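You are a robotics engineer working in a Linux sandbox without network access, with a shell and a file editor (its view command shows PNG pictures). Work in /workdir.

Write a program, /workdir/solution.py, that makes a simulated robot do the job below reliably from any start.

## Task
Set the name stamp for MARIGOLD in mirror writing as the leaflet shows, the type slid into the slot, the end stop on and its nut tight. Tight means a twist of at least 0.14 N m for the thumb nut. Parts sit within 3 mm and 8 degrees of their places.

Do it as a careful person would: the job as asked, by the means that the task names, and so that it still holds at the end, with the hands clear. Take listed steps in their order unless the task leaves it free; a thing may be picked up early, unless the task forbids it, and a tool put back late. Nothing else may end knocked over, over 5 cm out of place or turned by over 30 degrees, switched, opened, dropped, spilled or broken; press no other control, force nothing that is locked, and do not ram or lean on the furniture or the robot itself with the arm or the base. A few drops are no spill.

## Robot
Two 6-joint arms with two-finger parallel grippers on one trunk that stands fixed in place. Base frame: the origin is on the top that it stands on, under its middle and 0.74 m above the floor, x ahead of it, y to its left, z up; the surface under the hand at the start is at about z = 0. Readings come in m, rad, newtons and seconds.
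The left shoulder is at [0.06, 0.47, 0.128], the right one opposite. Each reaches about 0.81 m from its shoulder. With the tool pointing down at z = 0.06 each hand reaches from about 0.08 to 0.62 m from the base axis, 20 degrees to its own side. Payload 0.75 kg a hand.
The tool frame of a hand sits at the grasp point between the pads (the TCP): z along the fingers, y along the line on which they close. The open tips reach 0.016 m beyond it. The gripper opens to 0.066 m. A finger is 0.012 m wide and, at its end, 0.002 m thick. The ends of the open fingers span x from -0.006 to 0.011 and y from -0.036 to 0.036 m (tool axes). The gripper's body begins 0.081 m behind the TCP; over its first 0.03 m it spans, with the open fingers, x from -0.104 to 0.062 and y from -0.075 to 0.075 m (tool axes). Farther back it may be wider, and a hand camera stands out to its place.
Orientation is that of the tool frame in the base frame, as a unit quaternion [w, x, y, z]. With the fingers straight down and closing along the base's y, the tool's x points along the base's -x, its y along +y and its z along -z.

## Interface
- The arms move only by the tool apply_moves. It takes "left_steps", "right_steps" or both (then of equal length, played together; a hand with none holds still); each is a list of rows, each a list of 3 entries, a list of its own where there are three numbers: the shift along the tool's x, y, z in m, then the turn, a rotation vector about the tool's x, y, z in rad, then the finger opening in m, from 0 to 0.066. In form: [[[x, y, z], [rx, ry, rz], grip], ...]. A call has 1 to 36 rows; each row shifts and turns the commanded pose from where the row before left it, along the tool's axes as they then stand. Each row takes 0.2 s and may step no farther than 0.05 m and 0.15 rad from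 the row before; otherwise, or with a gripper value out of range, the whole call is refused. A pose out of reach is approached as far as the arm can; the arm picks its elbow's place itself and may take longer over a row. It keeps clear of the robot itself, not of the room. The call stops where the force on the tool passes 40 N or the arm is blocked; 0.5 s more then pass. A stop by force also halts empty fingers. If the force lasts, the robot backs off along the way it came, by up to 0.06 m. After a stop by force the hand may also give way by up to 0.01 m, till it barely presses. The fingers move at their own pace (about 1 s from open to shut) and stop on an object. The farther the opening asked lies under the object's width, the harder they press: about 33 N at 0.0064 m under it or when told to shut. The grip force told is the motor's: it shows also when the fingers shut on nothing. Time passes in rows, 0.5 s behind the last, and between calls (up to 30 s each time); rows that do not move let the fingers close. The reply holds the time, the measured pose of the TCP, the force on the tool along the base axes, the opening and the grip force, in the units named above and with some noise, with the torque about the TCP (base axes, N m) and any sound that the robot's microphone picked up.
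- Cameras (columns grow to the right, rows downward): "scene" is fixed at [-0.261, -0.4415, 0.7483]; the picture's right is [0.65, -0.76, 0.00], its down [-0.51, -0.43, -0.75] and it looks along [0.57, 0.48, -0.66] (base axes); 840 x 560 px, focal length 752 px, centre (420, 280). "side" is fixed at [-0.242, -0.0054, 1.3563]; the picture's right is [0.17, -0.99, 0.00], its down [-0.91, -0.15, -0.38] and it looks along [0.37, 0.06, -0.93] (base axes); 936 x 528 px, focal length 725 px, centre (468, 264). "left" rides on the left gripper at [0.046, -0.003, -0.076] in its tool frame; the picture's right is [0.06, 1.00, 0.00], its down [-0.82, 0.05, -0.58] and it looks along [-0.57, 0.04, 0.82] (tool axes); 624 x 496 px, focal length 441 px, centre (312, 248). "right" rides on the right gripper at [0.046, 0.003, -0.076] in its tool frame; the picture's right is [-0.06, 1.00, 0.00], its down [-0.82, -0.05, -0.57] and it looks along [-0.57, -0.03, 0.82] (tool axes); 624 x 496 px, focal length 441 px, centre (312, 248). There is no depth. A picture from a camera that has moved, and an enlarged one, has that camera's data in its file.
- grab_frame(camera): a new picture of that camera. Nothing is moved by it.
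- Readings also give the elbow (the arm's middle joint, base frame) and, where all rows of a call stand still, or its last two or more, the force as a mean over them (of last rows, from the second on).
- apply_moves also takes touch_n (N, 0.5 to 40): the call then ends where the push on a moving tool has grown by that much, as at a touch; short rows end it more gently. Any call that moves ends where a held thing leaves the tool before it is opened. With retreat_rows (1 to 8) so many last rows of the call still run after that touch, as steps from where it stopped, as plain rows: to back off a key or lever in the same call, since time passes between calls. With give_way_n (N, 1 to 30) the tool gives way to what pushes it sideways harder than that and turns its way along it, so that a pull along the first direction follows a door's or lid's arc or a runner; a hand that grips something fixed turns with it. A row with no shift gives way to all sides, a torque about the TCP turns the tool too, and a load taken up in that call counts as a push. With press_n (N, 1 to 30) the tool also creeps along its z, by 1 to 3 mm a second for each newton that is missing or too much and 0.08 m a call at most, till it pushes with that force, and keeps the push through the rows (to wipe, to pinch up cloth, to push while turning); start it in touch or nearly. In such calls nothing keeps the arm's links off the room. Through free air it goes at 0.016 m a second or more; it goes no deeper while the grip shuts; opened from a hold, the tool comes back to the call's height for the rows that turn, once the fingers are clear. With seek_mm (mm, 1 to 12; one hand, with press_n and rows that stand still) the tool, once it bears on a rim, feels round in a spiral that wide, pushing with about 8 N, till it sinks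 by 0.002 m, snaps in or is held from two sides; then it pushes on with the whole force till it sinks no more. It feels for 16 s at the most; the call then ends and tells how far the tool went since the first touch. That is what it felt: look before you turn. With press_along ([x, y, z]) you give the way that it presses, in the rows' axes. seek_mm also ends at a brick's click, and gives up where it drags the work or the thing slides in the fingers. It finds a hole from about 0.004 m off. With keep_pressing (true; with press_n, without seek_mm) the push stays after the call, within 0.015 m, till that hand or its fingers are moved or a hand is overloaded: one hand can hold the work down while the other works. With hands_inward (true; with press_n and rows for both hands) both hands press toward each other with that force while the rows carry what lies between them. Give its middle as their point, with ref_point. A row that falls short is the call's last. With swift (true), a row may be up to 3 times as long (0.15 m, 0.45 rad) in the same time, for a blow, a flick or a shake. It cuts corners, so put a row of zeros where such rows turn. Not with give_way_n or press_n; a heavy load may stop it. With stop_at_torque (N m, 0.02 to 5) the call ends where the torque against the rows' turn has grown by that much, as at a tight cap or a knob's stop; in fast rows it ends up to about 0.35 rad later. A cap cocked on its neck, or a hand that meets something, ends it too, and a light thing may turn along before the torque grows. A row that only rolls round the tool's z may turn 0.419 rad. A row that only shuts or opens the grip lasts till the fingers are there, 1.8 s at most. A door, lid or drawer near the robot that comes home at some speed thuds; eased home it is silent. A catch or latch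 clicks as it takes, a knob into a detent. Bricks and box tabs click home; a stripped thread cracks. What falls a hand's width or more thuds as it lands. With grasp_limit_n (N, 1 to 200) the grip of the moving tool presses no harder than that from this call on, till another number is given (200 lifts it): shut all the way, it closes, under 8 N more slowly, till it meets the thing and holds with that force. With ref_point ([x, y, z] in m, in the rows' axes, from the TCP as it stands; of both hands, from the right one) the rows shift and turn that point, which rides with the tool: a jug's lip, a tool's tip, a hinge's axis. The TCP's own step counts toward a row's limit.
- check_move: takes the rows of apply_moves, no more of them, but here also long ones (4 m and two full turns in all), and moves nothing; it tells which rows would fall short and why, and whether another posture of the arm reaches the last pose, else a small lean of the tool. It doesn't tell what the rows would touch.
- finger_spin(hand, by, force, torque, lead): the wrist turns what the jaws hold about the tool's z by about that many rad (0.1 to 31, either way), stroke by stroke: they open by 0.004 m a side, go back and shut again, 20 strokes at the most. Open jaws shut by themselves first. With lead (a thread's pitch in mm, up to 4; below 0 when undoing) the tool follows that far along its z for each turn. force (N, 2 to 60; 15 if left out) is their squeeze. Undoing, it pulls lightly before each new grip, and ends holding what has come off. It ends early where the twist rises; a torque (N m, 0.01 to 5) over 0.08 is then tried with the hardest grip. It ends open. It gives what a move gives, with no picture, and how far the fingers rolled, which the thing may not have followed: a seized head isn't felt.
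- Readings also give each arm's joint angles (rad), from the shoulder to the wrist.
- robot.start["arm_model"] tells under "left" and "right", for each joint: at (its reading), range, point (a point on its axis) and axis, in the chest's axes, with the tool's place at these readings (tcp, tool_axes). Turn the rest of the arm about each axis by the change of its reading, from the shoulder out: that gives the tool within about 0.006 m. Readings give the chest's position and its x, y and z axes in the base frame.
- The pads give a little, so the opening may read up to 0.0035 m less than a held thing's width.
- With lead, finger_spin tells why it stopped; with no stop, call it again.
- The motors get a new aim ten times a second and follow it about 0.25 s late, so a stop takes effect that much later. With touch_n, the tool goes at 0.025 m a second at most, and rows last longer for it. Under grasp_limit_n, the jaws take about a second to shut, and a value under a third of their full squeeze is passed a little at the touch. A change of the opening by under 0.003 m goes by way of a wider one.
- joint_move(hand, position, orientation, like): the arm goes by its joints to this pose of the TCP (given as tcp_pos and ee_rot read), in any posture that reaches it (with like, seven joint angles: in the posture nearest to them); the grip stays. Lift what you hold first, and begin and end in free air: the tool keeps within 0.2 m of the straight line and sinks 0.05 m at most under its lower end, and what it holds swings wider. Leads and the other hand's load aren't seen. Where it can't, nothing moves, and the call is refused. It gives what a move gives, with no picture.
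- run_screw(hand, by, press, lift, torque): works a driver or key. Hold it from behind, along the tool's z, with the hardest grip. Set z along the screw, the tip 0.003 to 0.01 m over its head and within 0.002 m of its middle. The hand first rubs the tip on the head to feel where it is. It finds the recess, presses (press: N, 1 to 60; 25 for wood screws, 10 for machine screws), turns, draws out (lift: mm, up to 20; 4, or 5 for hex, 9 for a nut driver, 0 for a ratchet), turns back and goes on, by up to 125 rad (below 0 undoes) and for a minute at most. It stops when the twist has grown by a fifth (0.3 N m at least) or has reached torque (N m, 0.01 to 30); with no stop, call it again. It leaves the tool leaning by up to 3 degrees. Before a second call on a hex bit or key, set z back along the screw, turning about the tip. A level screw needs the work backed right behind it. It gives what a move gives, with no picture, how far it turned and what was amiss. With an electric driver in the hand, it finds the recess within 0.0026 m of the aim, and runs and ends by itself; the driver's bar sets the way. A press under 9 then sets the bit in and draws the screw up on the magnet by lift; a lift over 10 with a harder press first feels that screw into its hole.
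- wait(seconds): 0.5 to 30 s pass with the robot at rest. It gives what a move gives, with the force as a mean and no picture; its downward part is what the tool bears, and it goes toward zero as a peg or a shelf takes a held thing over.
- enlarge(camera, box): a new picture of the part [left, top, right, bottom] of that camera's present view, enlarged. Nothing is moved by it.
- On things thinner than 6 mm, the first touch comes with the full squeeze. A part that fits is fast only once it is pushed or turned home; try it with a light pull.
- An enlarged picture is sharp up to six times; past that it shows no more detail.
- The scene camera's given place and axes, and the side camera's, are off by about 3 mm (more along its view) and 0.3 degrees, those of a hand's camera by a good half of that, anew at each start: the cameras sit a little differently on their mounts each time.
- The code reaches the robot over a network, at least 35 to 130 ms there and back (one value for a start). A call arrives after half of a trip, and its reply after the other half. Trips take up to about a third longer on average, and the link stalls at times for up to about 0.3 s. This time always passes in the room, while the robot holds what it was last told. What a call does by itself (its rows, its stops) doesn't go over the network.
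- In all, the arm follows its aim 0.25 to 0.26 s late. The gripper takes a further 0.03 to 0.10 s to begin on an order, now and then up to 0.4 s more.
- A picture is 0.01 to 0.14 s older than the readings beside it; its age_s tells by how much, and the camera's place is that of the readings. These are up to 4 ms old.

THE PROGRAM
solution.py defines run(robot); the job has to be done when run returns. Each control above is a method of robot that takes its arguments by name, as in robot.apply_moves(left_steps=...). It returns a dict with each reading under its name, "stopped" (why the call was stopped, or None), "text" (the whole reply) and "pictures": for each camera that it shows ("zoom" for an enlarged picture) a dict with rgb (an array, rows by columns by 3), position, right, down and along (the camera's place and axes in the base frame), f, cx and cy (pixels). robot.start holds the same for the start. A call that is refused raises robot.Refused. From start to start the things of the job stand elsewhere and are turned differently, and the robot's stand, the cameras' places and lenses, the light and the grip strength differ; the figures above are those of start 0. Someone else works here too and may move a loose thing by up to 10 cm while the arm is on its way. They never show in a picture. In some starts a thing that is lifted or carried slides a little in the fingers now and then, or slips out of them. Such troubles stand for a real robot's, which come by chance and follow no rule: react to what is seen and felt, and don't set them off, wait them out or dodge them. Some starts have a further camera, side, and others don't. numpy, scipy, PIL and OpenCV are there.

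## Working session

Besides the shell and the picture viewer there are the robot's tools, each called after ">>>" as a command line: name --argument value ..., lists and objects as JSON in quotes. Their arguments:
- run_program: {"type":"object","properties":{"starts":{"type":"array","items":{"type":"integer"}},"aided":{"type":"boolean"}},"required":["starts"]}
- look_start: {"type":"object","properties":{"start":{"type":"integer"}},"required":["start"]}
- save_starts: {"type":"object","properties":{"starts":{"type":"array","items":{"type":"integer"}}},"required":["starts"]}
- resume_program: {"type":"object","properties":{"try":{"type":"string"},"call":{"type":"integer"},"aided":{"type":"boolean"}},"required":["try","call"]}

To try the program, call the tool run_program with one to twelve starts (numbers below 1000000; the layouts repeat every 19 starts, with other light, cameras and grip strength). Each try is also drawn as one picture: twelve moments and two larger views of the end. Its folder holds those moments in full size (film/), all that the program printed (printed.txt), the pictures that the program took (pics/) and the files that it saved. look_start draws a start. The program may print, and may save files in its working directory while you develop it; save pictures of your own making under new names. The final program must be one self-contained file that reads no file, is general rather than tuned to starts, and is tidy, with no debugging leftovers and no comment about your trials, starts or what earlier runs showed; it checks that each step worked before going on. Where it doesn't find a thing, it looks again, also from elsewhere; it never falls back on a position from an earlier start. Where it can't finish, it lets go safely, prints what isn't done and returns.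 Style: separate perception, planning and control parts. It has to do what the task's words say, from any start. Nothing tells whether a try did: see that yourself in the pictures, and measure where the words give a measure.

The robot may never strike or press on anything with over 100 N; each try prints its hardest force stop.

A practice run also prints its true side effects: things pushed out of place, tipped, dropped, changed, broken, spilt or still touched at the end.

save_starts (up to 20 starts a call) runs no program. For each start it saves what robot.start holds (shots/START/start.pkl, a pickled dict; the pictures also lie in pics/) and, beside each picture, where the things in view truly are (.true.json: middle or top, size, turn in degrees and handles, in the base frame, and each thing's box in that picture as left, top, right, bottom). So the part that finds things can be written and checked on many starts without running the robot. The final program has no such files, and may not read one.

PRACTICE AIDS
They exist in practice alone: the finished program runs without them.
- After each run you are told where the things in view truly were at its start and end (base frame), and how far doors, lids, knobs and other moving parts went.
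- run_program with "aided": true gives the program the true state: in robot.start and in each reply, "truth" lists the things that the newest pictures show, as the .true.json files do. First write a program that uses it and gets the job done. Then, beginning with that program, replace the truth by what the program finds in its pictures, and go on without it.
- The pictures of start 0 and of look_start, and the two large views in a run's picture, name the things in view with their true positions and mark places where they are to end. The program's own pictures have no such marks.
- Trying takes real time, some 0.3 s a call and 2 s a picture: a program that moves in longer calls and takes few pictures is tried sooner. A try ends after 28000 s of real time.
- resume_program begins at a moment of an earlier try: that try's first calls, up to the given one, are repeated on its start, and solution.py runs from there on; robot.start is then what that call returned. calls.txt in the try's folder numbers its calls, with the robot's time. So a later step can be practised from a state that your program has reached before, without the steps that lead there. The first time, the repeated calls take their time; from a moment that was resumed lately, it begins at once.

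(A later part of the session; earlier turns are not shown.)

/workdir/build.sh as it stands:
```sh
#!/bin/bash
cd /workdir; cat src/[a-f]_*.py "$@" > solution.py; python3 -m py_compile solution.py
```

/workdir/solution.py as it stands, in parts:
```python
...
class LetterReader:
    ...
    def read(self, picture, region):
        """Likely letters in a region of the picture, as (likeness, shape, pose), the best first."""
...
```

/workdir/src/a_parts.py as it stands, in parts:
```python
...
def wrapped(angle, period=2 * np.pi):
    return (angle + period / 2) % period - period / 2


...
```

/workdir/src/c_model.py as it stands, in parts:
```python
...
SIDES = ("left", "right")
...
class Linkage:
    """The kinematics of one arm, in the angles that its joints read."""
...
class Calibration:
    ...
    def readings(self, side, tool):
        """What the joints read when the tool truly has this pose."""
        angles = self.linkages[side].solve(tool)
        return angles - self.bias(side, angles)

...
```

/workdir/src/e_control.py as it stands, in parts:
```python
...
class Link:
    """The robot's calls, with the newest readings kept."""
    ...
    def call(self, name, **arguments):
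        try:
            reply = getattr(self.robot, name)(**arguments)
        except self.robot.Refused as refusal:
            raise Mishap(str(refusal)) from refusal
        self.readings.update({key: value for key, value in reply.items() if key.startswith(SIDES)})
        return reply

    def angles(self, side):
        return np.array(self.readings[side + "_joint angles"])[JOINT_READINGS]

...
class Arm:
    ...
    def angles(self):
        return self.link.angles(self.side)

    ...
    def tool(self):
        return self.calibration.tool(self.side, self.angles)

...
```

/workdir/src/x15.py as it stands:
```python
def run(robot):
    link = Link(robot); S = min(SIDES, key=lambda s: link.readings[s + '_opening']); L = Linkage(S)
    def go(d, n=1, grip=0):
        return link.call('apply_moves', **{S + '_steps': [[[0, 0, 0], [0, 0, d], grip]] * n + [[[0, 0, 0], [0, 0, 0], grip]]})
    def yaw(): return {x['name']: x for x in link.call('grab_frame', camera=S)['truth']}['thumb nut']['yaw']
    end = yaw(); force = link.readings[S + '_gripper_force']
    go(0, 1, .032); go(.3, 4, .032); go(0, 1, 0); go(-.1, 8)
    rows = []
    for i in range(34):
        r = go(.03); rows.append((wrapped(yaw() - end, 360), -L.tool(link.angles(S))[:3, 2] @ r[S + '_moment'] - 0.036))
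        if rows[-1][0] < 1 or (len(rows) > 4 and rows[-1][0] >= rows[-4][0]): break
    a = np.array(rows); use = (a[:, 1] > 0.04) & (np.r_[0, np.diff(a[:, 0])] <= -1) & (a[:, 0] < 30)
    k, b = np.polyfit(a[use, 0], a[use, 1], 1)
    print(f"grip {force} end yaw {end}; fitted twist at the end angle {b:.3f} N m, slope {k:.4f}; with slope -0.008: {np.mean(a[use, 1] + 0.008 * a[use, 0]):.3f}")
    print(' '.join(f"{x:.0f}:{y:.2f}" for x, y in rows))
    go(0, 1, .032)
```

>>> run_program --starts '[145,139,147,149,150,151,152,153]' --aided false

```text
start 145: the program ran to its end; ended at 1042 s after 618 calls; force stops 0; side effects: none; picture: runs/037_start145/film.png
truly, at the start (base frame, m): blank spacer middle [0.294, 0.233, 0.011], turned 86.0 degrees; letter d type middle [0.253, -0.067, 0.013], turned 127.0 degrees; letter l type middle [0.14, 0.199, 0.013], turned -35.0 degrees; letter o type middle [0.252, 0.084, 0.013], turned 58.0 degrees; letter g type middle [0.216, 0.181, 0.013], turned -130.0 degrees; letter i type middle [0.274, -0.119, 0.013], turned 84.0 degrees; letter r type middle [0.416, -0.07, 0.013], turned -164.0 degrees; letter a type middle [0.303, -0.184, 0.013], turned -18.0 degrees; letter m type middle [0.238, 0.013, 0.013], turned -125.0 degrees; blank spacer middle [0.119, -0.14, 0.011], turned -116.0 degrees; end stop middle [0.353, 0.144, 0.01], turned 169.0 degrees; thumb nut middle [0.228, -0.143, 0.007], turned -19.0 degrees; letter e type middle [0.39, 0.23, 0.013], turned -87.0 degrees; type holder middle [0.335, -0.03, 0.021], turned -90.0 degrees; leaflet middle [0.553, 0.267, 0.133], turned -86.0 degrees; letter n type middle [0.39, -0.29, 0.013], turned -94.0 degrees
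truly, at the end (base frame, m): blank spacer middle [0.335, -0.071, 0.031], turned -90.0 degrees; letter d type middle [0.336, 0.06, 0.033], turned -90.0 degrees; letter l type middle [0.336, 0.044, 0.033], turned -90.0 degrees; letter o type middle [0.335, 0.028, 0.033], turned 90.0 degrees; letter g type middle [0.335, 0.009, 0.033], turned -90.0 degrees; letter i type middle [0.335, -0.005, 0.033], turned -90.0 degrees; letter r type middle [0.335, -0.018, 0.033], turned -90.0 degrees; letter a type middle [0.335, -0.035, 0.033], turned -90.0 degrees; letter m type middle [0.335, -0.055, 0.033], turned -90.0 degrees; blank spacer middle [0.336, 0.074, 0.031], turned 90.0 degrees; end stop middle [0.334, -0.112, 0.029], turned -91.0 degrees; thumb nut middle [0.335, -0.133, 0.032], turned 176.0 degrees; letter n type middle [0.39, -0.29, 0.013], turned -94.0 degrees; buckle middle [0.225, -0.498, 0.016], turned -90.0 degrees; letter e type middle [0.39, 0.23, 0.013], turned -87.0 degrees; knurled nut middle [0.43, -0.5, 0.005], turned -90.0 degrees
The stamp is set for MARIGOLD, the end stop is on and its nut is tight.

start 139: the program ran to its end; ended at 807 s after 512 calls; force stops 0; side effects: none; picture: runs/037_start139/film.png
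truly, at the start (base frame, m): blank spacer middle [0.405, 0.356, 0.011], turned 45.0 degrees; letter d type middle [0.431, -0.145, 0.013], turned -113.0 degrees; letter l type middle [0.232, 0.201, 0.013], turned 153.0 degrees; letter o type middle [0.251, -0.118, 0.013], turned 88.0 degrees; letter g type middle [0.168, -0.067, 0.013], turned -35.0 degrees; letter i type middle [0.171, 0.051, 0.013], turned 33.0 degrees; letter r type middle [0.263, 0.285, 0.013], turned -74.0 degrees; letter a type middle [0.287, -0.256, 0.013], turned -55.0 degrees; letter m type middle [0.228, 0.039, 0.013], turned 12.0 degrees; blank spacer middle [0.432, -0.076, 0.011], turned 96.0 degrees; end stop middle [0.21, 0.118, 0.01], turned -108.0 degrees; thumb nut middle [0.274, 0.223, 0.007], turned -48.0 degrees; type holder middle [0.335, 0.02, 0.021], turned -90.0 degrees; letter n type middle [0.39, -0.24, 0.013], turned -94.0 degrees; letter e type middle [0.39, 0.28, 0.013], turned -87.0 degrees; pattern card middle [0.573, -0.151, 0.076], turned -96.0 degrees
truly, at the end (base frame, m): blank spacer middle [0.334, 0.124, 0.031], turned -90.0 degrees; letter d type middle [0.335, 0.109, 0.033], turned -90.0 degrees; letter l type middle [0.335, 0.094, 0.033], turned -90.0 degrees; letter o type middle [0.335, 0.077, 0.033], turned -90.0 degrees; letter g type middle [0.335, 0.059, 0.033], turned -90.0 degrees; letter i type middle [0.335, 0.045, 0.033], turned 90.0 degrees; letter r type middle [0.334, 0.031, 0.033], turned -90.0 degrees; letter a type middle [0.335, 0.014, 0.033], turned -90.0 degrees; letter m type middle [0.335, -0.005, 0.033], turned -90.0 degrees; blank spacer middle [0.335, -0.022, 0.031], turned 90.0 degrees; end stop middle [0.334, -0.063, 0.029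], turned -90.0 degrees; thumb nut middle [0.335, -0.083, 0.032], turned 149.0 degrees; buckle middle [0.225, -0.448, 0.016], turned -90.0 degrees; letter e type middle [0.39, 0.28, 0.013], turned -87.0 degrees; knurled nut middle [0.43, -0.45, 0.005], turned -90.0 degrees; letter n type middle [0.39, -0.24, 0.013], turned -94.0 degrees
The stamp is set for MARIGOLD, the end stop is on and its nut is tight.

start 147: the program ran to its end; ended at 944 s after 611 calls; force stops 0; side effects: none; picture: runs/037_start147/film.png
truly, at the start (base frame, m): blank spacer middle [0.266, -0.002, 0.011], turned 22.0 degrees; letter d type middle [0.203, -0.075, 0.013], turned -57.0 degrees; letter l type middle [0.314, 0.362, 0.013], turned 92.0 degrees; letter o type middle [0.223, 0.217, 0.013], turned -26.0 degrees; letter g type middle [0.417, 0.068, 0.013], turned 87.0 degrees; letter i type middle [0.139, -0.124, 0.013], turned 93.0 degrees; letter r type middle [0.081, 0.325, 0.013], turned -59.0 degrees; letter a type middle [0.207, 0.044, 0.013], turned -34.0 degrees; letter m type middle [0.198, -0.02, 0.013], turned -36.0 degrees; blank spacer middle [0.327, -0.14, 0.011], turned -94.0 degrees; end stop middle [0.309, -0.216, 0.01], turned -174.0 degrees; thumb nut middle [0.36, -0.063, 0.007], turned -129.0 degrees; knurled nut middle [0.43, -0.42, 0.005], turned -90.0 degrees; pattern card middle [0.554, -0.45, 0.076], turned -90.0 degrees; collar strap middle [0.345, -0.602, 0.022], turned -90.0 degrees; knurled nut middle [0.43, -0.35, 0.005], turned -90.0 degrees
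truly, at the end (base frame, m): blank spacer middle [0.335, 0.224, 0.031], turned 90.0 degrees; letter d type middle [0.335, 0.209, 0.033], turned -90.0 degrees; letter l type middle [0.335, 0.194, 0.033], turned -90.0 degrees; letter o type middle [0.335, 0.177, 0.033], turned 90.0 degrees; letter g type middle [0.334, 0.159, 0.033], turned -90.0 degrees; letter i type middle [0.334, 0.145, 0.033], turned -90.0 degrees; letter r type middle [0.334, 0.131, 0.033], turned -90.0 degrees; letter a type middle [0.334, 0.114, 0.033], turned -90.0 degrees; letter m type middle [0.334, 0.095, 0.033], turned -90.0 degrees; blank spacer middle [0.335, 0.078, 0.031], turned -90.0 degrees; end stop middle [0.335, 0.037, 0.03], turned -90.0 degrees; thumb nut middle [0.335, 0.017, 0.032], turned 17.0 degrees; letter e type middle [0.39, 0.38, 0.013], turned -87.0 degrees; buckle middle [0.225, -0.348, 0.016], turned -90.0 degrees; lead ring middle [0.225, -0.412, 0.016], turned -90.0 degrees; parts rest middle [0.225, -0.43, 0.007], turned -90.0 degrees
The stamp is set for MARIGOLD, the end stop is on and its nut is tight.

start 149: the program ran to its end; ended at 1278 s after 807 calls; force stops 0; side effects: none; picture: runs/037_start149/film.png
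truly, at the start (base frame, m): blank spacer middle [0.166, 0.023, 0.011], turned -127.0 degrees; letter d type middle [0.182, -0.065, 0.013], turned -92.0 degrees; letter l type middle [0.214, -0.098, 0.013], turned 92.0 degrees; letter o type middle [0.312, -0.27, 0.013], turned -107.0 degrees; letter g type middle [0.206, 0.283, 0.013], turned 10.0 degrees; letter i type middle [0.219, 0.006, 0.013], turned -166.0 degrees; letter r type middle [0.368, 0.277, 0.013], turned 29.0 degrees; letter a type middle [0.263, -0.163, 0.013], turned 179.0 degrees; letter m type middle [0.256, -0.09, 0.013], turned -85.0 degrees; blank spacer middle [0.395, -0.059, 0.011], turned -151.0 degrees; end stop middle [0.389, 0.145, 0.01], turned 115.0 degrees; thumb nut middle [0.416, 0.077, 0.007], turned -17.0 degrees; letter n type middle [0.39, -0.29, 0.013], turned -94.0 degrees; letter e type middle [0.39, 0.23, 0.013], turned -87.0 degrees; pattern card middle [0.543, -0.133, 0.076], turned -96.0 degrees; type holder middle [0.335, -0.03, 0.021], turned -90.0 degrees
truly, at the end (base frame, m): blank spacer middle [0.336, 0.074, 0.031], turned 90.0 degrees; letter d type middle [0.336, 0.06, 0.033], turned -90.0 degrees; letter l type middle [0.336, 0.044, 0.033], turned -90.0 degrees; letter o type middle [0.336, 0.027, 0.033], turned 90.0 degrees; letter g type middle [0.335, 0.009, 0.033], turned -90.0 degrees; letter i type middle [0.335, -0.005, 0.033], turned -90.0 degrees; letter r type middle [0.335, -0.018, 0.033], turned -90.0 degrees; letter a type middle [0.335, -0.035, 0.033], turned -90.0 degrees; letter m type middle [0.335, -0.055, 0.033], turned -90.0 degrees; blank spacer middle [0.335, -0.071, 0.031], turned 90.0 degrees; end stop middle [0.335, -0.113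, 0.029], turned -91.0 degrees; thumb nut middle [0.335, -0.133, 0.032], turned 177.0 degrees; letter n type middle [0.39, -0.29, 0.013], turned -94.0 degrees; buckle middle [0.225, -0.498, 0.016], turned -90.0 degrees; letter e type middle [0.39, 0.23, 0.013], turned -87.0 degrees; knurled nut middle [0.43, -0.5, 0.005], turned -90.0 degrees
The stamp is set for MARIGOLD, the end stop is on and its nut is tight.

start 150: the program ran to its end; ended at 929 s after 578 calls; force stops 0; side effects: none; picture: runs/037_start150/film.png
truly, at the start (base frame, m): blank spacer middle [0.228, 0.056, 0.011], turned 21.0 degrees; letter d type middle [0.075, -0.053, 0.013], turned 172.0 degrees; letter l type middle [0.127, 0.066, 0.013], turned -142.0 degrees; letter o type middle [0.288, -0.299, 0.013], turned -131.0 degrees; letter g type middle [0.359, 0.332, 0.013], turned -28.0 degrees; letter i type middle [0.446, 0.03, 0.013], turned 127.0 degrees; letter r type middle [0.341, 0.246, 0.013], turned -114.0 degrees; letter a type middle [0.341, -0.177, 0.013], turned -149.0 degrees; letter m type middle [0.241, -0.103, 0.013], turned 37.0 degrees; blank spacer middle [0.153, -0.044, 0.011], turned 54.0 degrees; end stop middle [0.236, 0.245, 0.01], turned -177.0 degrees; thumb nut middle [0.445, 0.094, 0.007], turned 39.0 degrees; letter n type middle [0.39, -0.24, 0.013], turned -94.0 degrees; type holder middle [0.335, 0.02, 0.021], turned -90.0 degrees; letter e type middle [0.39, 0.28, 0.013], turned -87.0 degrees; pattern card middle [0.568, -0.079, 0.076], turned -81.0 degrees
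truly, at the end (base frame, m): blank spacer middle [0.334, 0.124, 0.031], turned 90.0 degrees; letter d type middle [0.334, 0.109, 0.033], turned -90.0 degrees; letter l type middle [0.335, 0.094, 0.033], turned -90.0 degrees; letter o type middle [0.335, 0.077, 0.033], turned 90.0 degrees; letter g type middle [0.335, 0.059, 0.033], turned -90.0 degrees; letter i type middle [0.334, 0.045, 0.033], turned 90.0 degrees; letter r type middle [0.334, 0.031, 0.033], turned -90.0 degrees; letter a type middle [0.335, 0.014, 0.033], turned -90.0 degrees; letter m type middle [0.335, -0.005, 0.033], turned -90.0 degrees; blank spacer middle [0.335, -0.022, 0.031], turned 90.0 degrees; end stop middle [0.334, -0.063, 0.03], turned -90.0 degrees; thumb nut middle [0.335, -0.083, 0.032], turned -120.0 degrees; buckle middle [0.225, -0.448, 0.016], turned -90.0 degrees; letter e type middle [0.39, 0.28, 0.013], turned -87.0 degrees; knurled nut middle [0.43, -0.45, 0.005], turned -90.0 degrees; letter n type middle [0.39, -0.24, 0.013], turned -94.0 degrees
The stamp is set for MARIGOLD, the end stop is on and its nut is tight.

start 151: the program ran to its end; ended at 1003 s after 603 calls; force stops 1, the hardest at 40 N; side effects: none; picture: runs/037_start151/film.png
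truly, at the start (base frame, m): blank spacer middle [0.128, 0.275, 0.011], turned 94.0 degrees; letter d type middle [0.339, -0.234, 0.013], turned -168.0 degrees; letter l type middle [0.444, 0.034, 0.013], turned 162.0 degrees; letter o type middle [0.399, -0.168, 0.013], turned -31.0 degrees; letter g type middle [0.154, 0.104, 0.013], turned -138.0 degrees; letter i type middle [0.148, 0.032, 0.013], turned 145.0 degrees; letter r type middle [0.168, 0.21, 0.013], turned 34.0 degrees; letter a type middle [0.11, -0.261, 0.013], turned -22.0 degrees; letter m type middle [0.433, -0.044, 0.013], turned 120.0 degrees; blank spacer middle [0.228, 0.031, 0.011], turned -22.0 degrees; end stop middle [0.241, -0.193, 0.01], turned -155.0 degrees; thumb nut middle [0.252, 0.286, 0.007], turned -86.0 degrees; type holder middle [0.335, 0.02, 0.021], turned -90.0 degrees; letter e type middle [0.39, 0.28, 0.013], turned -87.0 degrees; leaflet middle [0.549, 0.29, 0.133], turned -98.0 degrees; letter n type middle [0.39, -0.24, 0.013], turned -94.0 degrees
truly, at the end (base frame, m): blank spacer middle [0.335, 0.124, 0.031], turned -90.0 degrees; letter d type middle [0.335, 0.11, 0.033], turned -90.0 degrees; letter l type middle [0.335, 0.094, 0.033], turned -90.0 degrees; letter o type middle [0.335, 0.078, 0.033], turned 90.0 degrees; letter g type middle [0.335, 0.059, 0.033], turned -90.0 degrees; letter i type middle [0.335, 0.045, 0.033], turned 90.0 degrees; letter r type middle [0.335, 0.032, 0.033], turned -90.0 degrees; letter a type middle [0.335, 0.015, 0.033], turned -90.0 degrees; letter m type middle [0.335, -0.005, 0.033], turned -90.0 degrees; blank spacer middle [0.335, -0.021, 0.031], turned -90.0 degrees; end stop middle [0.335, -0.063, 0.03],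 turned -90.0 degrees; thumb nut middle [0.335, -0.083, 0.032], turned 118.0 degrees; buckle middle [0.225, -0.448, 0.016], turned -90.0 degrees; letter e type middle [0.39, 0.28, 0.013], turned -87.0 degrees; knurled nut middle [0.43, -0.45, 0.005], turned -90.0 degrees; letter n type middle [0.39, -0.24, 0.013], turned -94.0 degrees
The stamp is set for MARIGOLD, the end stop is on and its nut is tight.

start 152: the program ran to its end; ended at 1009 s after 586 calls; force stops 2, the hardest at 40 N; side effects: none; picture: runs/037_start152/film.png
truly, at the start (base frame, m): blank spacer middle [0.176, -0.006, 0.011], turned -104.0 degrees; letter d type middle [0.152, -0.106, 0.013], turned -126.0 degrees; letter l type middle [0.251, 0.119, 0.013], turned -24.0 degrees; letter o type middle [0.259, -0.099, 0.013], turned 166.0 degrees; letter g type middle [0.136, 0.27, 0.013], turned -177.0 degrees; letter i type middle [0.231, -0.293, 0.013], turned 77.0 degrees; letter r type middle [0.49, 0.054, 0.013], turned -137.0 degrees; letter a type middle [0.225, 0.007, 0.013], turned -72.0 degrees; letter m type middle [0.262, 0.169, 0.013], turned 163.0 degrees; blank spacer middle [0.232, -0.196, 0.011], turned -49.0 degrees; end stop middle [0.106, 0.061, 0.01], turned 135.0 degrees; thumb nut middle [0.184, 0.145, 0.007], turned 27.0 degrees; type holder middle [0.335, 0.02, 0.021], turned -90.0 degrees; letter n type middle [0.39, -0.24, 0.013], turned -94.0 degrees; letter e type middle [0.39, 0.28, 0.013], turned -87.0 degrees; leaflet middle [0.526, 0.329, 0.133], turned -91.0 degrees
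truly, at the end (base frame, m): blank spacer middle [0.335, 0.124, 0.031], turned 90.0 degrees; letter d type middle [0.335, 0.109, 0.033], turned -90.0 degrees; letter l type middle [0.335, 0.094, 0.033], turned -90.0 degrees; letter o type middle [0.335, 0.077, 0.033], turned 90.0 degrees; letter g type middle [0.335, 0.059, 0.033], turned -90.0 degrees; letter i type middle [0.335, 0.045, 0.033], turned -90.0 degrees; letter r type middle [0.335, 0.031, 0.033], turned -90.0 degrees; letter a type middle [0.335, 0.014, 0.033], turned -90.0 degrees; letter m type middle [0.334, -0.005, 0.033], turned -90.0 degrees; blank spacer middle [0.335, -0.022, 0.031], turned 90.0 degrees; end stop middle [0.334, -0.064, 0.029], turned -90.0 degrees; thumb nut middle [0.335, -0.083, 0.032], turned -154.0 degrees; buckle middle [0.225, -0.448, 0.016], turned -90.0 degrees; letter e type middle [0.39, 0.28, 0.013], turned -87.0 degrees; leaflet middle [0.526, 0.329, 0.133], turned -91.0 degrees; knurled nut middle [0.43, -0.45, 0.005], turned -90.0 degrees
The stamp is set for MARIGOLD, the end stop is on and its nut is tight.

start 153: the program ran to its end; ended at 965 s after 650 calls; force stops 0; side effects: none; picture: runs/037_start153/film.png
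truly, at the start (base frame, m): blank spacer middle [0.075, 0.187, 0.011], turned 60.0 degrees; letter d type middle [0.078, 0.037, 0.013], turned 163.0 degrees; letter l type middle [0.154, 0.028, 0.013], turned 112.0 degrees; letter o type middle [0.151, -0.046, 0.013], turned 22.0 degrees; letter g type middle [0.293, 0.329, 0.013], turned 17.0 degrees; letter i type middle [0.181, -0.188, 0.013], turned 77.0 degrees; letter r type middle [0.165, 0.17, 0.013], turned -124.0 degrees; letter a type middle [0.359, 0.034, 0.013], turned 41.0 degrees; letter m type middle [0.137, 0.118, 0.013], turned -132.0 degrees; blank spacer middle [0.215, 0.032, 0.011], turned -24.0 degrees; end stop middle [0.362, -0.082, 0.01], turned -126.0 degrees; thumb nut middle [0.218, 0.302, 0.007], turned -7.0 degrees; pattern card middle [0.504, -0.5, 0.076], turned -90.0 degrees; knurled nut middle [0.38, -0.47, 0.005], turned -90.0 degrees; knurled nut middle [0.38, -0.4, 0.005], turned -90.0 degrees; leaflet middle [0.503, 0.418, 0.133], turned -84.0 degrees
truly, at the end (base frame, m): blank spacer middle [0.284, 0.029, 0.031], turned -90.0 degrees; letter d type middle [0.285, 0.16, 0.033], turned -90.0 degrees; letter l type middle [0.284, 0.144, 0.033], turned -90.0 degrees; letter o type middle [0.285, 0.128, 0.033], turned -90.0 degrees; letter g type middle [0.284, 0.11, 0.033], turned -90.0 degrees; letter i type middle [0.284, 0.095, 0.033], turned 90.0 degrees; letter r type middle [0.284, 0.082, 0.033], turned -90.0 degrees; letter a type middle [0.284, 0.065, 0.033], turned -90.0 degrees; letter m type middle [0.284, 0.045, 0.033], turned -90.0 degrees; blank spacer middle [0.284, 0.174, 0.031], turned 90.0 degrees; end stop middle [0.285, -0.012, 0.029], turned -91.0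 degrees; thumb nut middle [0.285, -0.033, 0.032], turned 69.0 degrees; letter e type middle [0.34, 0.33, 0.013], turned -87.0 degrees; leaflet middle [0.503, 0.418, 0.133], turned -84.0 degrees; knurled nut middle [0.38, -0.4, 0.005], turned -90.0 degrees; knurled nut middle [0.38, -0.47, 0.005], turned -90.0 degrees
The stamp is set for MARIGOLD, the end stop is on and its nut is tight.
```

```bash
cd /workdir; for s in 145 139 147 149 150 151 152 153; do echo "== $s"; grep -E "prepared|LOOK FOR|MISHAP|STOPPED|RECOVER|FAILED|FALLEN|REFUSED|TEXT" runs/037_start$s/log.txt | grep -v -i "touch" | cut -c1-200; grep -E "roll 0.04" runs/037_start$s/log.txt | tail -4 | cut -c1-80; done
```

```text
== 145
[105] prepared 14 things A D E G I L M N O R blank blank end stop thumb nut [336.2 -29.1 -89.7]
[595] STOPPED apply_moves stopped in row 15 (right hand): the torque grew by the amount asked; the commanded pose is now the measured one
[596] MISHAP in send stopped in row 15 (right hand): the torque grew by the amount asked; the commanded pose is now the measured one
[610]       roll 0.04 twist 0.21 op 18.6 grip 27.3
[611]       roll 0.04 twist 0.22 op 18.7 grip 27.1
[612]       roll 0.04 twist 0.26 op 18.7 grip 27.0
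[613]       roll 0.04 twist 0.29 op 18.7 grip 27.2
== 139
[93] prepared 14 things A D E G I L M N O R blank blank end stop thumb nut [336.6  18.4 -90.6]
[498] STOPPED apply_moves stopped in row 16 (right hand): the torque grew by the amount asked; the commanded pose is now the measured one
[499] MISHAP in send stopped in row 16 (right hand): the torque grew by the amount asked; the commanded pose is now the measured one
[506]       roll 0.04 twist 0.30 op 18.5 grip 32.7
[507]       roll 0.04 twist 0.38 op 18.5 grip 32.7
== 147
[93] prepared 14 things A D E G I L M N O R blank blank end stop thumb nut [332.2 120.8 -90. ]
[106] STOPPED joint_move stopped (left hand): the held thing left the tool; the commanded pose is now the measured one
[106] TEXT joint_move stopped (left hand): the held thing left the tool; the commanded pose is now the measured one
[107] MISHAP in send the hand is empty
[107]   RECOVER
[110]   LOOK FOR blank [334.3  46.8  69.6] 130
[588] STOPPED apply_moves stopped in row 14 (right hand): the torque grew by the amount asked; the commanded pose is now the measured one
[589] MISHAP in send stopped in row 14 (right hand): the torque grew by the amount asked; the commanded pose is now the measured one
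[603]       roll 0.04 twist 0.11 op 18.9 grip 23.1
[604]       roll 0.04 twist 0.15 op 18.9 grip 23.3
[605]       roll 0.04 twist 0.22 op 18.9 grip 23.7
[606]       roll 0.04 twist 0.29 op 18.9 grip 23.2
== 149
[96] prepared 14 things A D E G I L M N O R blank blank end stop thumb nut [338.8 -34.7 -90.5]
[150] STOPPED apply_moves stopped in row 14 (right hand): the force on the tool changed by as much as was asked; the commanded pose now lies on the row's line, as far along as the tool got
[151] MISHAP in send stopped in row 14 (right hand): the force on the tool changed by as much as was asked; the commanded pose now lies on the row's line, as far along as the tool got
[164] STOPPED apply_moves stopped in row 9 (right hand): the force on the tool changed by as much as was asked; the commanded pose now lies on the row's line, as far along as the tool got
[165] MISHAP in send stopped in row 9 (right hand): the force on the tool changed by as much as was asked; the commanded pose now lies on the row's line, as far along as the tool got
[250]   take FAILED
[250]   LOOK FOR letter G [211.9 277.9  12. ] 130
[433] STOPPED apply_moves stopped in row 14 (right hand): the force on the tool changed by as much as was asked; the commanded pose now lies on the row's line, as far along as the tool got
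[434] MISHAP in send stopped in row 14 (right hand): the force on the tool changed by as much as was asked; the commanded pose now lies on the row's line, as far along as the tool got
[548] STOPPED apply_moves stopped in row 11 (right hand): the held thing left the tool; the commanded pose is now the measured one
[549] MISHAP in send stopped in row 11 (right hand): the held thing left the tool; the commanded pose is now the measured one
[549]   RECOVER
[552]   LOOK FOR end stop [304.5 -84.4  72.5] 130
[575]   take end stop at [247.6  13.5  12.5] -58 right tilt 35 x [0.8 0. ]  open 50 cost 19.9 goal [194.3  -7.5] FALLEN [-0.2 -0.  -1. ] -> [ 1.   0.  -0.2]
[595]   LOOK FOR end stop [190.    0.   34.9] 130
[725] STOPPED apply_moves stopped in row 15 (right hand): the torque grew by the amount asked; the commanded pose is now the measured one
[726] MISHAP in send stopped in row 15 (right hand): the torque grew by the amount asked; the commanded pose is now the measured one
[799]       roll 0.04 twist 0.13 op 18.7 grip 24.3
[800]       roll 0.04 twist 0.23 op 18.7 grip 23.7
[801]       roll 0.04 twist 0.23 op 18.8 grip 24.2
[802]       roll 0.04 twist 0.27 op 18.8 grip 23.9
== 150
[99] prepared 14 things A D E G I L M N O R blank blank end stop thumb nut [339.   16.8 -90.4]
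[104]   take FAILED
[104]   LOOK FOR blank [233.7  53.8  10.5] 130
[196] STOPPED apply_moves stopped in row 16 (left hand): the force on the tool changed by as much as was asked; the commanded pose now lies on the row's line, as far along as the tool got
[197] MISHAP in send stopped in row 16 (left hand): the force on the tool changed by as much as was asked; the commanded pose now lies on the row's line, as far along as the tool got
[555] STOPPED apply_moves stopped in row 15 (right hand): the torque grew by the amount asked; the commanded pose is now the measured one
[556] MISHAP in send stopped in row 15 (right hand): the torque grew by the amount asked; the commanded pose is now the measured one
[570]       roll 0.04 twist 0.16 op 18.6 grip 26.2
[571]       roll 0.04 twist 0.20 op 18.6 grip 26.1
[572]       roll 0.04 twist 0.26 op 18.6 grip 26.0
[573]       roll 0.04 twist 0.25 op 18.6 grip 25.3
== 151
[99] prepared 14 things A D E G I L M N O R blank blank end stop thumb nut [331.6  21.5 -90.1]
[241] STOPPED apply_moves stopped in row 6 (right hand): the force on the tool passed its limit at 40 N (the readings are from after the stop); the commanded pose is now the measured one
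[242] MISHAP in send stopped in row 6 (right hand): the force on the tool passed its limit at 40 N (the readings are from after the stop); the commanded pose is now the measured one
[578] STOPPED apply_moves stopped in row 15 (right hand): the torque grew by the amount asked; the commanded pose is now the measured one
[579] MISHAP in send stopped in row 15 (right hand): the torque grew by the amount asked; the commanded pose is now the measured one
[595]       roll 0.04 twist 0.17 op 18.6 grip 24.9
[596]       roll 0.04 twist 0.16 op 18.6 grip 25.0
[597]       roll 0.04 twist 0.24 op 18.6 grip 24.7
[598]       roll 0.04 twist 0.24 op 18.6 grip 25.2
== 152
[96] prepared 14 things A D E G I L M N O R blank blank end stop thumb nut [332.8  16.6 -90.4]
[157] STOPPED apply_moves stopped in row 6 (right hand): the force on the tool passed its limit at 40 N (the readings are from after the stop); the commanded pose is now the measured one
[158] MISHAP in send stopped in row 6 (right hand): the force on the tool passed its limit at 40 N (the readings are from after the stop); the commanded pose is now the measured one
[234] STOPPED apply_moves stopped in row 6 (right hand): the force on the tool passed its limit at 40 N (the readings are from after the stop); the commanded pose is now the measured one
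[235] MISHAP in send stopped in row 6 (right hand): the force on the tool passed its limit at 40 N (the readings are from after the stop); the commanded pose is now the measured one
[249] STOPPED apply_moves stopped in row 6 (right hand): the force on the tool changed by as much as was asked; the commanded pose now lies on the row's line, as far along as the tool got
[250] MISHAP in send stopped in row 6 (right hand): the force on the tool changed by as much as was asked; the commanded pose now lies on the row's line, as far along as the tool got
[574] STOPPED apply_moves stopped in row 16 (right hand): the torque grew by the amount asked; the commanded pose is now the measured one
[575] MISHAP in send stopped in row 16 (right hand): the torque grew by the amount asked; the commanded pose is now the measured one
[580]       roll 0.04 twist 0.28 op 18.5 grip 32.9
[581]       roll 0.04 twist 0.36 op 18.5 grip 32.8
== 153
[93] prepared 14 things A D E G I L M N O R blank blank end stop thumb nut [295.4  72.2 -89.8]
[298]   take FAILED
[298]   LOOK FOR letter R [174.8 170.8  12.1] 130
[562] STOPPED apply_moves stopped in row 15 (left hand): the torque grew by the amount asked; the commanded pose is now the measured one
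[563] MISHAP in send stopped in row 15 (left hand): the torque grew by the amount asked; the commanded pose is now the measured one
[642]       roll 0.04 twist 0.25 op 19.0 grip 24.5
[643]       roll 0.04 twist 0.12 op 18.8 grip 25.2
[644]       roll 0.04 twist 0.02 op 18.6 grip 25.2
[645]       roll 0.04 twist 0.02 op 18.6 grip 25.2
```

```bash
cd /workdir; for s in 153 149; do echo "== $s"; sed -n '/STEP tighten/,$p' runs/037_start$s/log.txt | awk '/roll 0.04/{printf "%s ", $5; next} {print "\n" $0}' | grep -v '^$' | cut -c1-170; done; grep -h -A0 "prepared" runs/02[47]*/log.txt | cut -c1-120; tail -3 runs/037_start153/calls.txt
```

```text
== 153
[501] STEP tighten_nut
[501]   take thumb nut at [227.5 305.   -0. ] 0 left tilt 0 x [-1.  0.]  open 44 cost 0.0 goal [0. 0.]
[504]       take p154 thumb nut 0.85 1.00 [-0.4  0.7  1.1] [-0.  0. -0.]
[506]       grip p155 thumb nut 0.82 1.00 [-0.4 -0.2  0.3] [ 0. -0.  0.]
[508]       grip p156 thumb nut 0.81 1.00 [-0.4  0.3 -0.2] [-0. -0. -0.]
[524]     lowered [ 0.6  0.4 -0.6] [ 0.4 -0.   0.5]
[526]       roll 5.68 twist 0.09 op 18.6 grip 25.6
[529]       regrip_nut p162 thumb nut 0.85 1.00 [ 0.5 -0.5 -1.7] [0.2 0.1 0. ]
[532]     nut at 30.3 tips [-0.3 -0.8  5.9]
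[533]       roll 5.70 twist 0.03 op 18.6 grip 24.4
[536]       regrip_nut p163 thumb nut 0.82 1.00 [ 0.4 -0.5 -0.6] [0.2 0.1 0. ]
[539]     nut at 29.6 tips [-2.  -0.7  5.5]
[540]       roll 5.70 twist 0.07 op 18.8 grip 25.3
[543]       regrip_nut p164 thumb nut 0.84 1.00 [ 0.4 -0.4 -1.1] [0.2 0.1 0. ]
[545]     nut at 28.5 tips [-0.1 -1.2  5. ]
[546]       roll 5.70 twist 0.02 op 18.8 grip 25.5
[549]       regrip_nut p165 thumb nut 0.80 1.00 [ 0.4 -0.4 -0.9] [0.2 0.1 0. ]
[550]     nut at 27.6 tips [-1.5 -0.6  3.3]
[551]       roll 5.70 twist 0.05 op 19.2 grip 24.7
[554]       regrip_nut p166 thumb nut 0.82 1.00 [ 0.4 -0.2 -0.7] [0.2 0.2 0. ]
[555]     nut at 26.9 tips [-1.2 -0.5  3.2]
[556]       roll 5.70 twist -0.00 op 19.2 grip 25.2
[559]       regrip_nut p167 thumb nut 0.84 1.00 [ 0.4 -0.5 -1. ] [0.2 0.1 0. ]
[561]     nut at 25.9 tips [-1.3 -0.4  6.9]
[562] STOPPED apply_moves stopped in row 15 (left hand): the torque grew by the amount asked; the commanded pose is now the measured one
[563] MISHAP in send stopped in row 15 (left hand): the torque grew by the amount asked; the commanded pose is now the measured one
[566]       regrip_nut p168 thumb nut 0.83 1.00 [ 0.3 -0.3 -0.8] [0.1 0.1 0. ]
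[569]     nut at 25.1 tips [-0.  -0.3  7.3]
0.08 0.05 0.05 0.08 0.13 0.15 0.21 0.19 0.23 0.21 0.16 0.16 0.05 0.02 0.04 
[587]       regrip_nut p169 thumb nut 0.85 1.00 [ 0.3 -0.4  0.1] [0.2 0.2 0. ]
[588]     nut at 25.2 tips [-0.  -1.1  8.4]
0.06 0.02 -0.01 0.09 0.10 0.14 0.22 0.21 0.16 0.18 0.12 -0.01 -0.01 0.05 0.02 
[606]       regrip_nut p170 thumb nut 0.85 1.00 [ 0.3 -0.3 -0. ] [0.2 0.2 0. ]
[609]     nut at 25.1 tips [-0.2 -0.9  5.3]
0.07 0.03 0.04 0.04 0.07 0.10 0.15 0.19 0.18 0.19 0.10 -0.04 0.03 0.06 0.04 
[627]       regrip_nut p171 thumb nut 0.88 1.00 [ 0.2 -0.3 -0.1] [0.2 0.1 0. ]
[630]     nut at 25.0 tips [-0.4 -0.4  5.3]
0.12 0.08 0.04 -0.01 0.07 0.09 0.11 0.14 0.22 0.23 0.16 0.25 0.12 0.02 0.02 
== 149
[645] STEP tighten_nut
[645]   take thumb nut at [419.5  69.7  -0. ] 0 left tilt 0 x [ 0.9 -0.3]  open 44 cost 0.0 goal [190.   0.]
[650]       take p194 thumb nut 0.79 1.00 [3.1 2.4 1.1] [ 0.  0. -0.]
[652]       grip p195 thumb nut 0.84 1.00 [0.3 0.1 0.4] [ 0.  0. -0.]
[654]       grip p196 thumb nut 0.81 1.00 [-0.2  0.1 -0.1] [-0.1  0.1  0. ]
[657]   put down [190.   0.   0.] -91
[666]   take thumb nut at [190.   0.   0.] -91 right tilt 0 x [-1.  0.]  open 44 cost 0.0 goal [0. 0.]
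[671]       take p199 thumb nut 0.85 1.00 [-0.2  1.2  1.1] [-0.  0. -0.]
[673]       grip p200 thumb nut 0.85 1.00 [-0.3  1.3  0.4] [-0.  -0.1  0. ]
[675]       grip p201 thumb nut 0.85 1.00 [-0.2 -0.5 -0.1] [ 0.1 -0.   0. ]
[682]       load p203 0.91 0.62 [-0.1  0.1  3.2] [0.2 0.  0. ] MOVED
[689]       settle by lower_into from [-0.4  0.7 -0.3] [-0.2 -0.5  0. ] n=5 to [-0.1  0.7  1.6] [ 0.2  0.2 -0.4]
[692]     lowered [-0.4  0.6 -0.7] [-0.2  0.2 -0.1]
[694]       roll 5.70 twist 0.02 op 18.7 grip 24.1
[697]       regrip_nut p207 thumb nut 0.79 1.00 [ 0.3  0.2 -2.4] [-0.2  0.1 -0. ]
[698]     nut at 29.6 tips [ 0.2 -1.3  4.9]
[699]       roll 5.70 twist 0.02 op 18.8 grip 24.0
[702]       regrip_nut p208 thumb nut 0.81 1.00 [ 0.3  0.2 -0.8] [-0.2  0.2 -0. ]
[703]     nut at 28.8 tips [ 0.2 -1.4  4.3]
[704]       roll 5.70 twist 0.04 op 18.8 grip 24.1
[707]       regrip_nut p209 thumb nut 0.79 1.00 [ 0.3  0.2 -0.8] [-0.1  0.2 -0. ]
[708]     nut at 28.0 tips [-0.2 -1.6  4.2]
[709]       roll 5.70 twist 0.05 op 18.8 grip 24.4
[712]       regrip_nut p210 thumb nut 0.78 1.00 [ 0.3  0.2 -1. ] [-0.1  0.2 -0. ]
[714]     nut at 27.0 tips [-0.5 -0.9  4.8]
[715]       roll 5.70 twist -0.02 op 18.9 grip 23.6
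[718]       regrip_nut p211 thumb nut 0.82 1.00 [ 0.6  0.4 -0.4] [-0.1  0.1 -0. ]
[719]     nut at 26.5 tips [ 0.1 -1.   4.4]
[720]       roll 5.70 twist 0.02 op 19.1 grip 24.1
[723]       regrip_nut p212 thumb nut 0.80 1.00 [ 0.6  0.5 -0.7] [-0.1  0.1 -0. ]
[724]     nut at 25.9 tips [ 0.4 -0.2  5. ]
[725] STOPPED apply_moves stopped in row 15 (right hand): the torque grew by the amount asked; the commanded pose is now the measured one
[726] MISHAP in send stopped in row 15 (right hand): the torque grew by the amount asked; the commanded pose is now the measured one
[729]       regrip_nut p213 thumb nut 0.80 1.00 [ 0.6  0.3 -0.8] [-0.1  0.1 -0. ]
[731]     nut at 25.1 tips [-0.3 -0.7  5.5]
0.11 0.09 0.01 0.03 -0.05 0.07 0.10 0.16 0.18 0.20 0.17 0.17 0.16 0.12 -0.02 
[749]       regrip_nut p214 thumb nut 0.74 1.00 [0.7 0.5 0.3] [-0.2  0.2 -0. ]
[751]     nut at 25.4 tips [ 0.3 -0.1  6.3]
0.10 0.11 0.08 0.06 -0.01 0.01 0.02 0.04 0.16 0.20 0.18 0.13 0.16 0.12 0.05 
[769]       regrip_nut p215 thumb nut 0.79 1.00 [ 0.6  0.3 -0.3] [-0.1  0.1 -0. ]
[770]     nut at 25.1 tips [-0.1 -0.2  6.7]
0.13 0.15 0.07 0.08 -0.03 0.01 0.05 0.06 0.13 0.16 0.24 0.19 0.16 0.25 0.16 
[788]       regrip_nut p216 thumb nut 0.78 1.00 [ 0.6  0.2 -0. ] [-0.2  0.1 -0. ]
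[789]     nut at 25.1 tips [-0.  -0.3  7.2]
0.10 0.17 0.08 0.09 0.01 0.04 0.01 0.05 0.06 0.13 0.23 0.23 0.27 
[96] prepared 13 things A D E G I L M N O R blank end stop thumb nut [333.8  17.7 -90.4]
--
[102] prepared 14 things A D E G I L M N O R blank blank end stop thumb nut [338.4 -35.  -90.5]
--
[105] prepared 14 things A D E G I L M N O R blank blank end stop thumb nut [339.4  16.6 -90.5]
--
[93] prepared 14 things A D E G I L M N O R blank blank end stop thumb nut [331.4  20.8 -90.2]
--
[108] prepared 14 things A D E G I L M N O R blank blank end stop thumb nut [333.2  17.  -90.3]
--
[96] prepared 14 things A D E G I L M N O R blank blank end stop thumb nut [294.7  71.6 -89.9]
--
[99] prepared 14 things A D E G I L M N O R blank blank end stop thumb nut [332.5  70.3 -89.9]
--
[93] prepared 14 things A D E G I L M N O R blank blank end stop thumb nut [340.2  18.2 -90.3]
--
[105] prepared 14 things A D E G I L M N O R blank blank end stop thumb nut [338.4  69.8 -90.3]
--
[102] prepared 14 things A D E G I L M N O R blank blank end stop thumb nut [330.6 117.8 -90.2]
--
[96] prepared 14 things A D E G I L M N O R blank blank end stop thumb nut [337.2  18.4 -90.6]
--
[96] prepared 14 things A D E G I L M N O R blank blank end stop thumb nut [281.8  17.2 -89.9]
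--
[93] prepared 14 things A D E G I L M N O R blank blank end stop thumb nut [331.5  18.8 -90. ]
--
[102] prepared 14 things A D E G I L M N O R blank blank end stop thumb nut [335.3  17.1 -90.7]
--
[105] prepared 14 things A D E G I L M N O R blank blank end stop thumb nut [336.9  21.  -90. ]
--
[99] prepared 14 things A D E G I L M N O R blank blank end stop thumb nut [287.9  73.1 -89.7]
--
[99] prepared 14 things A D E G I L M N O R blank blank end stop thumb nut [336.  -29.6 -89.8]
--
[96] prepared 14 things A D E G I L M N O R blank blank end stop thumb nut [333.5 120.4 -89.8]
--
[96] prepared 14 things A D E G I L M N O R blank blank end stop thumb nut [331.6 120.3 -90.1]
648 960.2 s apply_moves
649 961.0 s joint_move
650 965.0 s apply_moves
```

```bash
cd /workdir; ./build.sh src/x15.py; sed -n 643,650p runs/037_start153/calls.txt
```

```text
643 954.3 s apply_moves
644 955.3 s apply_moves
645 956.3 s apply_moves
646 957.0 s joint_move
647 958.0 s apply_moves
648 960.2 s apply_moves
649 961.0 s joint_move
650 965.0 s apply_moves
```

>>> resume_program --try "runs/037_start153" --call 645 --aided true

```text
start 153: the program crashed; ended at 964 s after 7 calls; force stops 0; side effects: type nut is still touched; picture: runs/038_start153/film.png
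truly, at the start (base frame, m): blank spacer middle [0.075, 0.187, 0.011], turned 60.0 degrees; letter d type middle [0.078, 0.037, 0.013], turned 163.0 degrees; letter l type middle [0.154, 0.028, 0.013], turned 112.0 degrees; letter o type middle [0.151, -0.046, 0.013], turned 22.0 degrees; letter g type middle [0.293, 0.329, 0.013], turned 17.0 degrees; letter i type middle [0.181, -0.188, 0.013], turned 77.0 degrees; letter r type middle [0.165, 0.17, 0.013], turned -124.0 degrees; letter a type middle [0.359, 0.034, 0.013], turned 41.0 degrees; letter m type middle [0.137, 0.118, 0.013], turned -132.0 degrees; blank spacer middle [0.215, 0.032, 0.011], turned -24.0 degrees; end stop middle [0.362, -0.082, 0.01], turned -126.0 degrees; thumb nut middle [0.218, 0.302, 0.007], turned -7.0 degrees; pattern card middle [0.504, -0.5, 0.076], turned -90.0 degrees; knurled nut middle [0.38, -0.47, 0.005], turned -90.0 degrees; knurled nut middle [0.38, -0.4, 0.005], turned -90.0 degrees; leaflet middle [0.503, 0.418, 0.133], turned -84.0 degrees
truly, at the end (base frame, m): blank spacer middle [0.284, 0.028, 0.031], turned -90.0 degrees; letter d type middle [0.285, 0.16, 0.033], turned -90.0 degrees; letter l type middle [0.284, 0.144, 0.033], turned -90.0 degrees; letter o type middle [0.285, 0.128, 0.033], turned -90.0 degrees; letter g type middle [0.285, 0.11, 0.033], turned -90.0 degrees; letter i type middle [0.284, 0.095, 0.033], turned 90.0 degrees; letter r type middle [0.284, 0.082, 0.033], turned -90.0 degrees; letter a type middle [0.284, 0.065, 0.033], turned -90.0 degrees; letter m type middle [0.284, 0.045, 0.033], turned -90.0 degrees; blank spacer middle [0.284, 0.174, 0.031], turned 90.0 degrees; end stop middle [0.285, -0.013, 0.029], turned -91.0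 degrees; thumb nut middle [0.285, -0.033, 0.032], turned 69.0 degrees; type holder middle [0.285, 0.07, 0.021], turned -90.0 degrees; letter n type middle [0.34, -0.19, 0.013], turned -94.0 degrees; pattern card middle [0.496, -0.053, 0.076], turned -96.0 degrees; knurled nut middle [0.38, -0.4, 0.005], turned -90.0 degrees
Traceback (most recent call last):
  File "solution.py", line 2043, in run
    k, b = np.polyfit(a[use, 0], a[use, 1], 1)
           ~~~~~~~~~~^^^^^^^^^^^^^^^^^^^^^^^^^
TypeError: expected non-empty vector for x
```

```bash
cd /workdir; cat > src/x17.py <<'E'
def run(robot):
    link = Link(robot); S = min(SIDES, key=lambda s: link.readings[s + '_opening']); L = Linkage(S)
    def go(d, n=1, grip=0):
        return link.call('apply_moves', **{S + '_steps': [[[0, 0, 0], [0, 0, d], grip]] * n + [[[0, 0, 0], [0, 0, 0], grip]]})
    def yaw(): return {x['name']: x for x in link.call('grab_frame', camera=S)['truth']}['thumb nut']['yaw']
    def twist(r): return -L.tool(link.angles(S))[:3, 2] @ r[S + '_moment']
    end = yaw(); go(0, 1, .032); go(.3, 5, .032); r = go(0, 1, 0); print('end', end, 'opening', r[S + '_opening'], r[S + '_gripper_force'])
    rows = []
    for i in range(30):
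        r = go(-.05); rows.append((wrapped(yaw() - end, 360), twist(r)))
        if rows[-1][0] > 30: break
    print('back', ' '.join(f"{x:.0f}:{y:.2f}" for x, y in rows))
    if rows[-1][0] > 5:
        rows = []
        for i in range(34):
            r = go(.03); rows.append((wrapped(yaw() - end, 360), twist(r) - .036))
            if rows[-1][0] < 1: break
        print('on', ' '.join(f"{x:.0f}:{y:.2f}" for x, y in rows))
    go(0, 1, .032)
E
./build.sh src/x17.py
```

```text
(no output)
```

>>> resume_program --try "runs/037_start153" --call 645 --aided true

```text
start 153: the program ran to its end; ended at 1029 s after 133 calls; force stops 0; side effects: none; picture: runs/039_start153/film.png
truly, at the start (base frame, m): blank spacer middle [0.075, 0.187, 0.011], turned 60.0 degrees; letter d type middle [0.078, 0.037, 0.013], turned 163.0 degrees; letter l type middle [0.154, 0.028, 0.013], turned 112.0 degrees; letter o type middle [0.151, -0.046, 0.013], turned 22.0 degrees; letter g type middle [0.293, 0.329, 0.013], turned 17.0 degrees; letter i type middle [0.181, -0.188, 0.013], turned 77.0 degrees; letter r type middle [0.165, 0.17, 0.013], turned -124.0 degrees; letter a type middle [0.359, 0.034, 0.013], turned 41.0 degrees; letter m type middle [0.137, 0.118, 0.013], turned -132.0 degrees; blank spacer middle [0.215, 0.032, 0.011], turned -24.0 degrees; end stop middle [0.362, -0.082, 0.01], turned -126.0 degrees; thumb nut middle [0.218, 0.302, 0.007], turned -7.0 degrees; pattern card middle [0.504, -0.5, 0.076], turned -90.0 degrees; knurled nut middle [0.38, -0.47, 0.005], turned -90.0 degrees; knurled nut middle [0.38, -0.4, 0.005], turned -90.0 degrees; leaflet middle [0.503, 0.418, 0.133], turned -84.0 degrees
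truly, at the end (base frame, m): blank spacer middle [0.285, 0.028, 0.031], turned -90.0 degrees; letter d type middle [0.285, 0.159, 0.033], turned -90.0 degrees; letter l type middle [0.285, 0.144, 0.033], turned -90.0 degrees; letter o type middle [0.285, 0.127, 0.033], turned -90.0 degrees; letter g type middle [0.285, 0.109, 0.033], turned -90.0 degrees; letter i type middle [0.285, 0.095, 0.033], turned 90.0 degrees; letter r type middle [0.285, 0.081, 0.033], turned -90.0 degrees; letter a type middle [0.285, 0.064, 0.033], turned -90.0 degrees; letter m type middle [0.285, 0.045, 0.033], turned -90.0 degrees; blank spacer middle [0.285, 0.174, 0.031], turned 90.0 degrees; end stop middle [0.285, -0.013, 0.03], turned -90.0 degrees; thumb nut middle [0.285, -0.033, 0.032], turned 70.0 degrees; type holder middle [0.285, 0.07, 0.021], turned -90.0 degrees; letter n type middle [0.34, -0.19, 0.013], turned -94.0 degrees; pattern card middle [0.496, -0.053, 0.076], turned -96.0 degrees; knurled nut middle [0.38, -0.4, 0.005], turned -90.0 degrees
end 69.0 opening 0.0192 24.7
back 0:-0.10 0:-0.10 0:-0.07 0:-0.04 0:-0.04 0:-0.14 0:-0.22 1:-0.24 1:-0.20 1:-0.20 1:-0.16 2:-0.14 2:-0.10 2:-0.14 2:-0.07 2:-0.09 2:-0.15 2:-0.20 3:-0.23 3:-0.20 3:-0.19 4:-0.17 4:-0.15 4:-0.11 4:-0.04 4:-0.04 4:-0.06 4:-0.10 4:-0.13 6:-0.20
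on 6:-0.00 6:0.07 6:0.07 5:0.14 5:0.14 5:0.13 4:0.21 4:0.19 4:0.14 3:0.14 3:0.11 3:0.14 3:0.09 3:0.04 3:-0.03 3:0.01 3:0.01 3:0.05 3:0.10 3:0.07 3:0.09 3:0.09 3:0.03 3:0.22 2:-0.03 2:0.02 2:0.04 2:0.08 2:0.05 2:0.02 2:0.05 2:0.16 1:0.21 1:0.08
```

```bash
cd /workdir; f=$(ls src/c_*.py); python3 - "$f" <<'E'
import sys
s = open(sys.argv[1]).read(); open(sys.argv[1], 'w').write(s.rstrip('\n') + '\n')
E
./build.sh; cp solution.py tmp/final_2.py; diff tmp/final_1.py tmp/final_2.py; python3 -m pyflakes solution.py 2>&1 | head
```

```text
822,825c822,823
<         if self.shows_bare(picture, thing.middle):
<             return True
<         if not thing.standing or not self.well_shown(picture, thing.middle[None, None])[0, 0]:
<             return False
---
>         """Whether a picture shows a thing's place without it; the edges decide, since a polished side mirrors the mat."""
>         shown = self.shows_bare(picture, thing.middle) or (thing.standing and self.well_shown(picture, thing.middle[None, None])[0, 0])
827c825
<         return locate(picture, thing.shape, [thing.pose], 6, ON_TABLE, others).score < 0.55
---
>         return shown and locate(picture, thing.shape, [thing.pose], 6, ON_TABLE, others).score < 0.55
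995d992
< 
python3.13: No module named pyflakes
```

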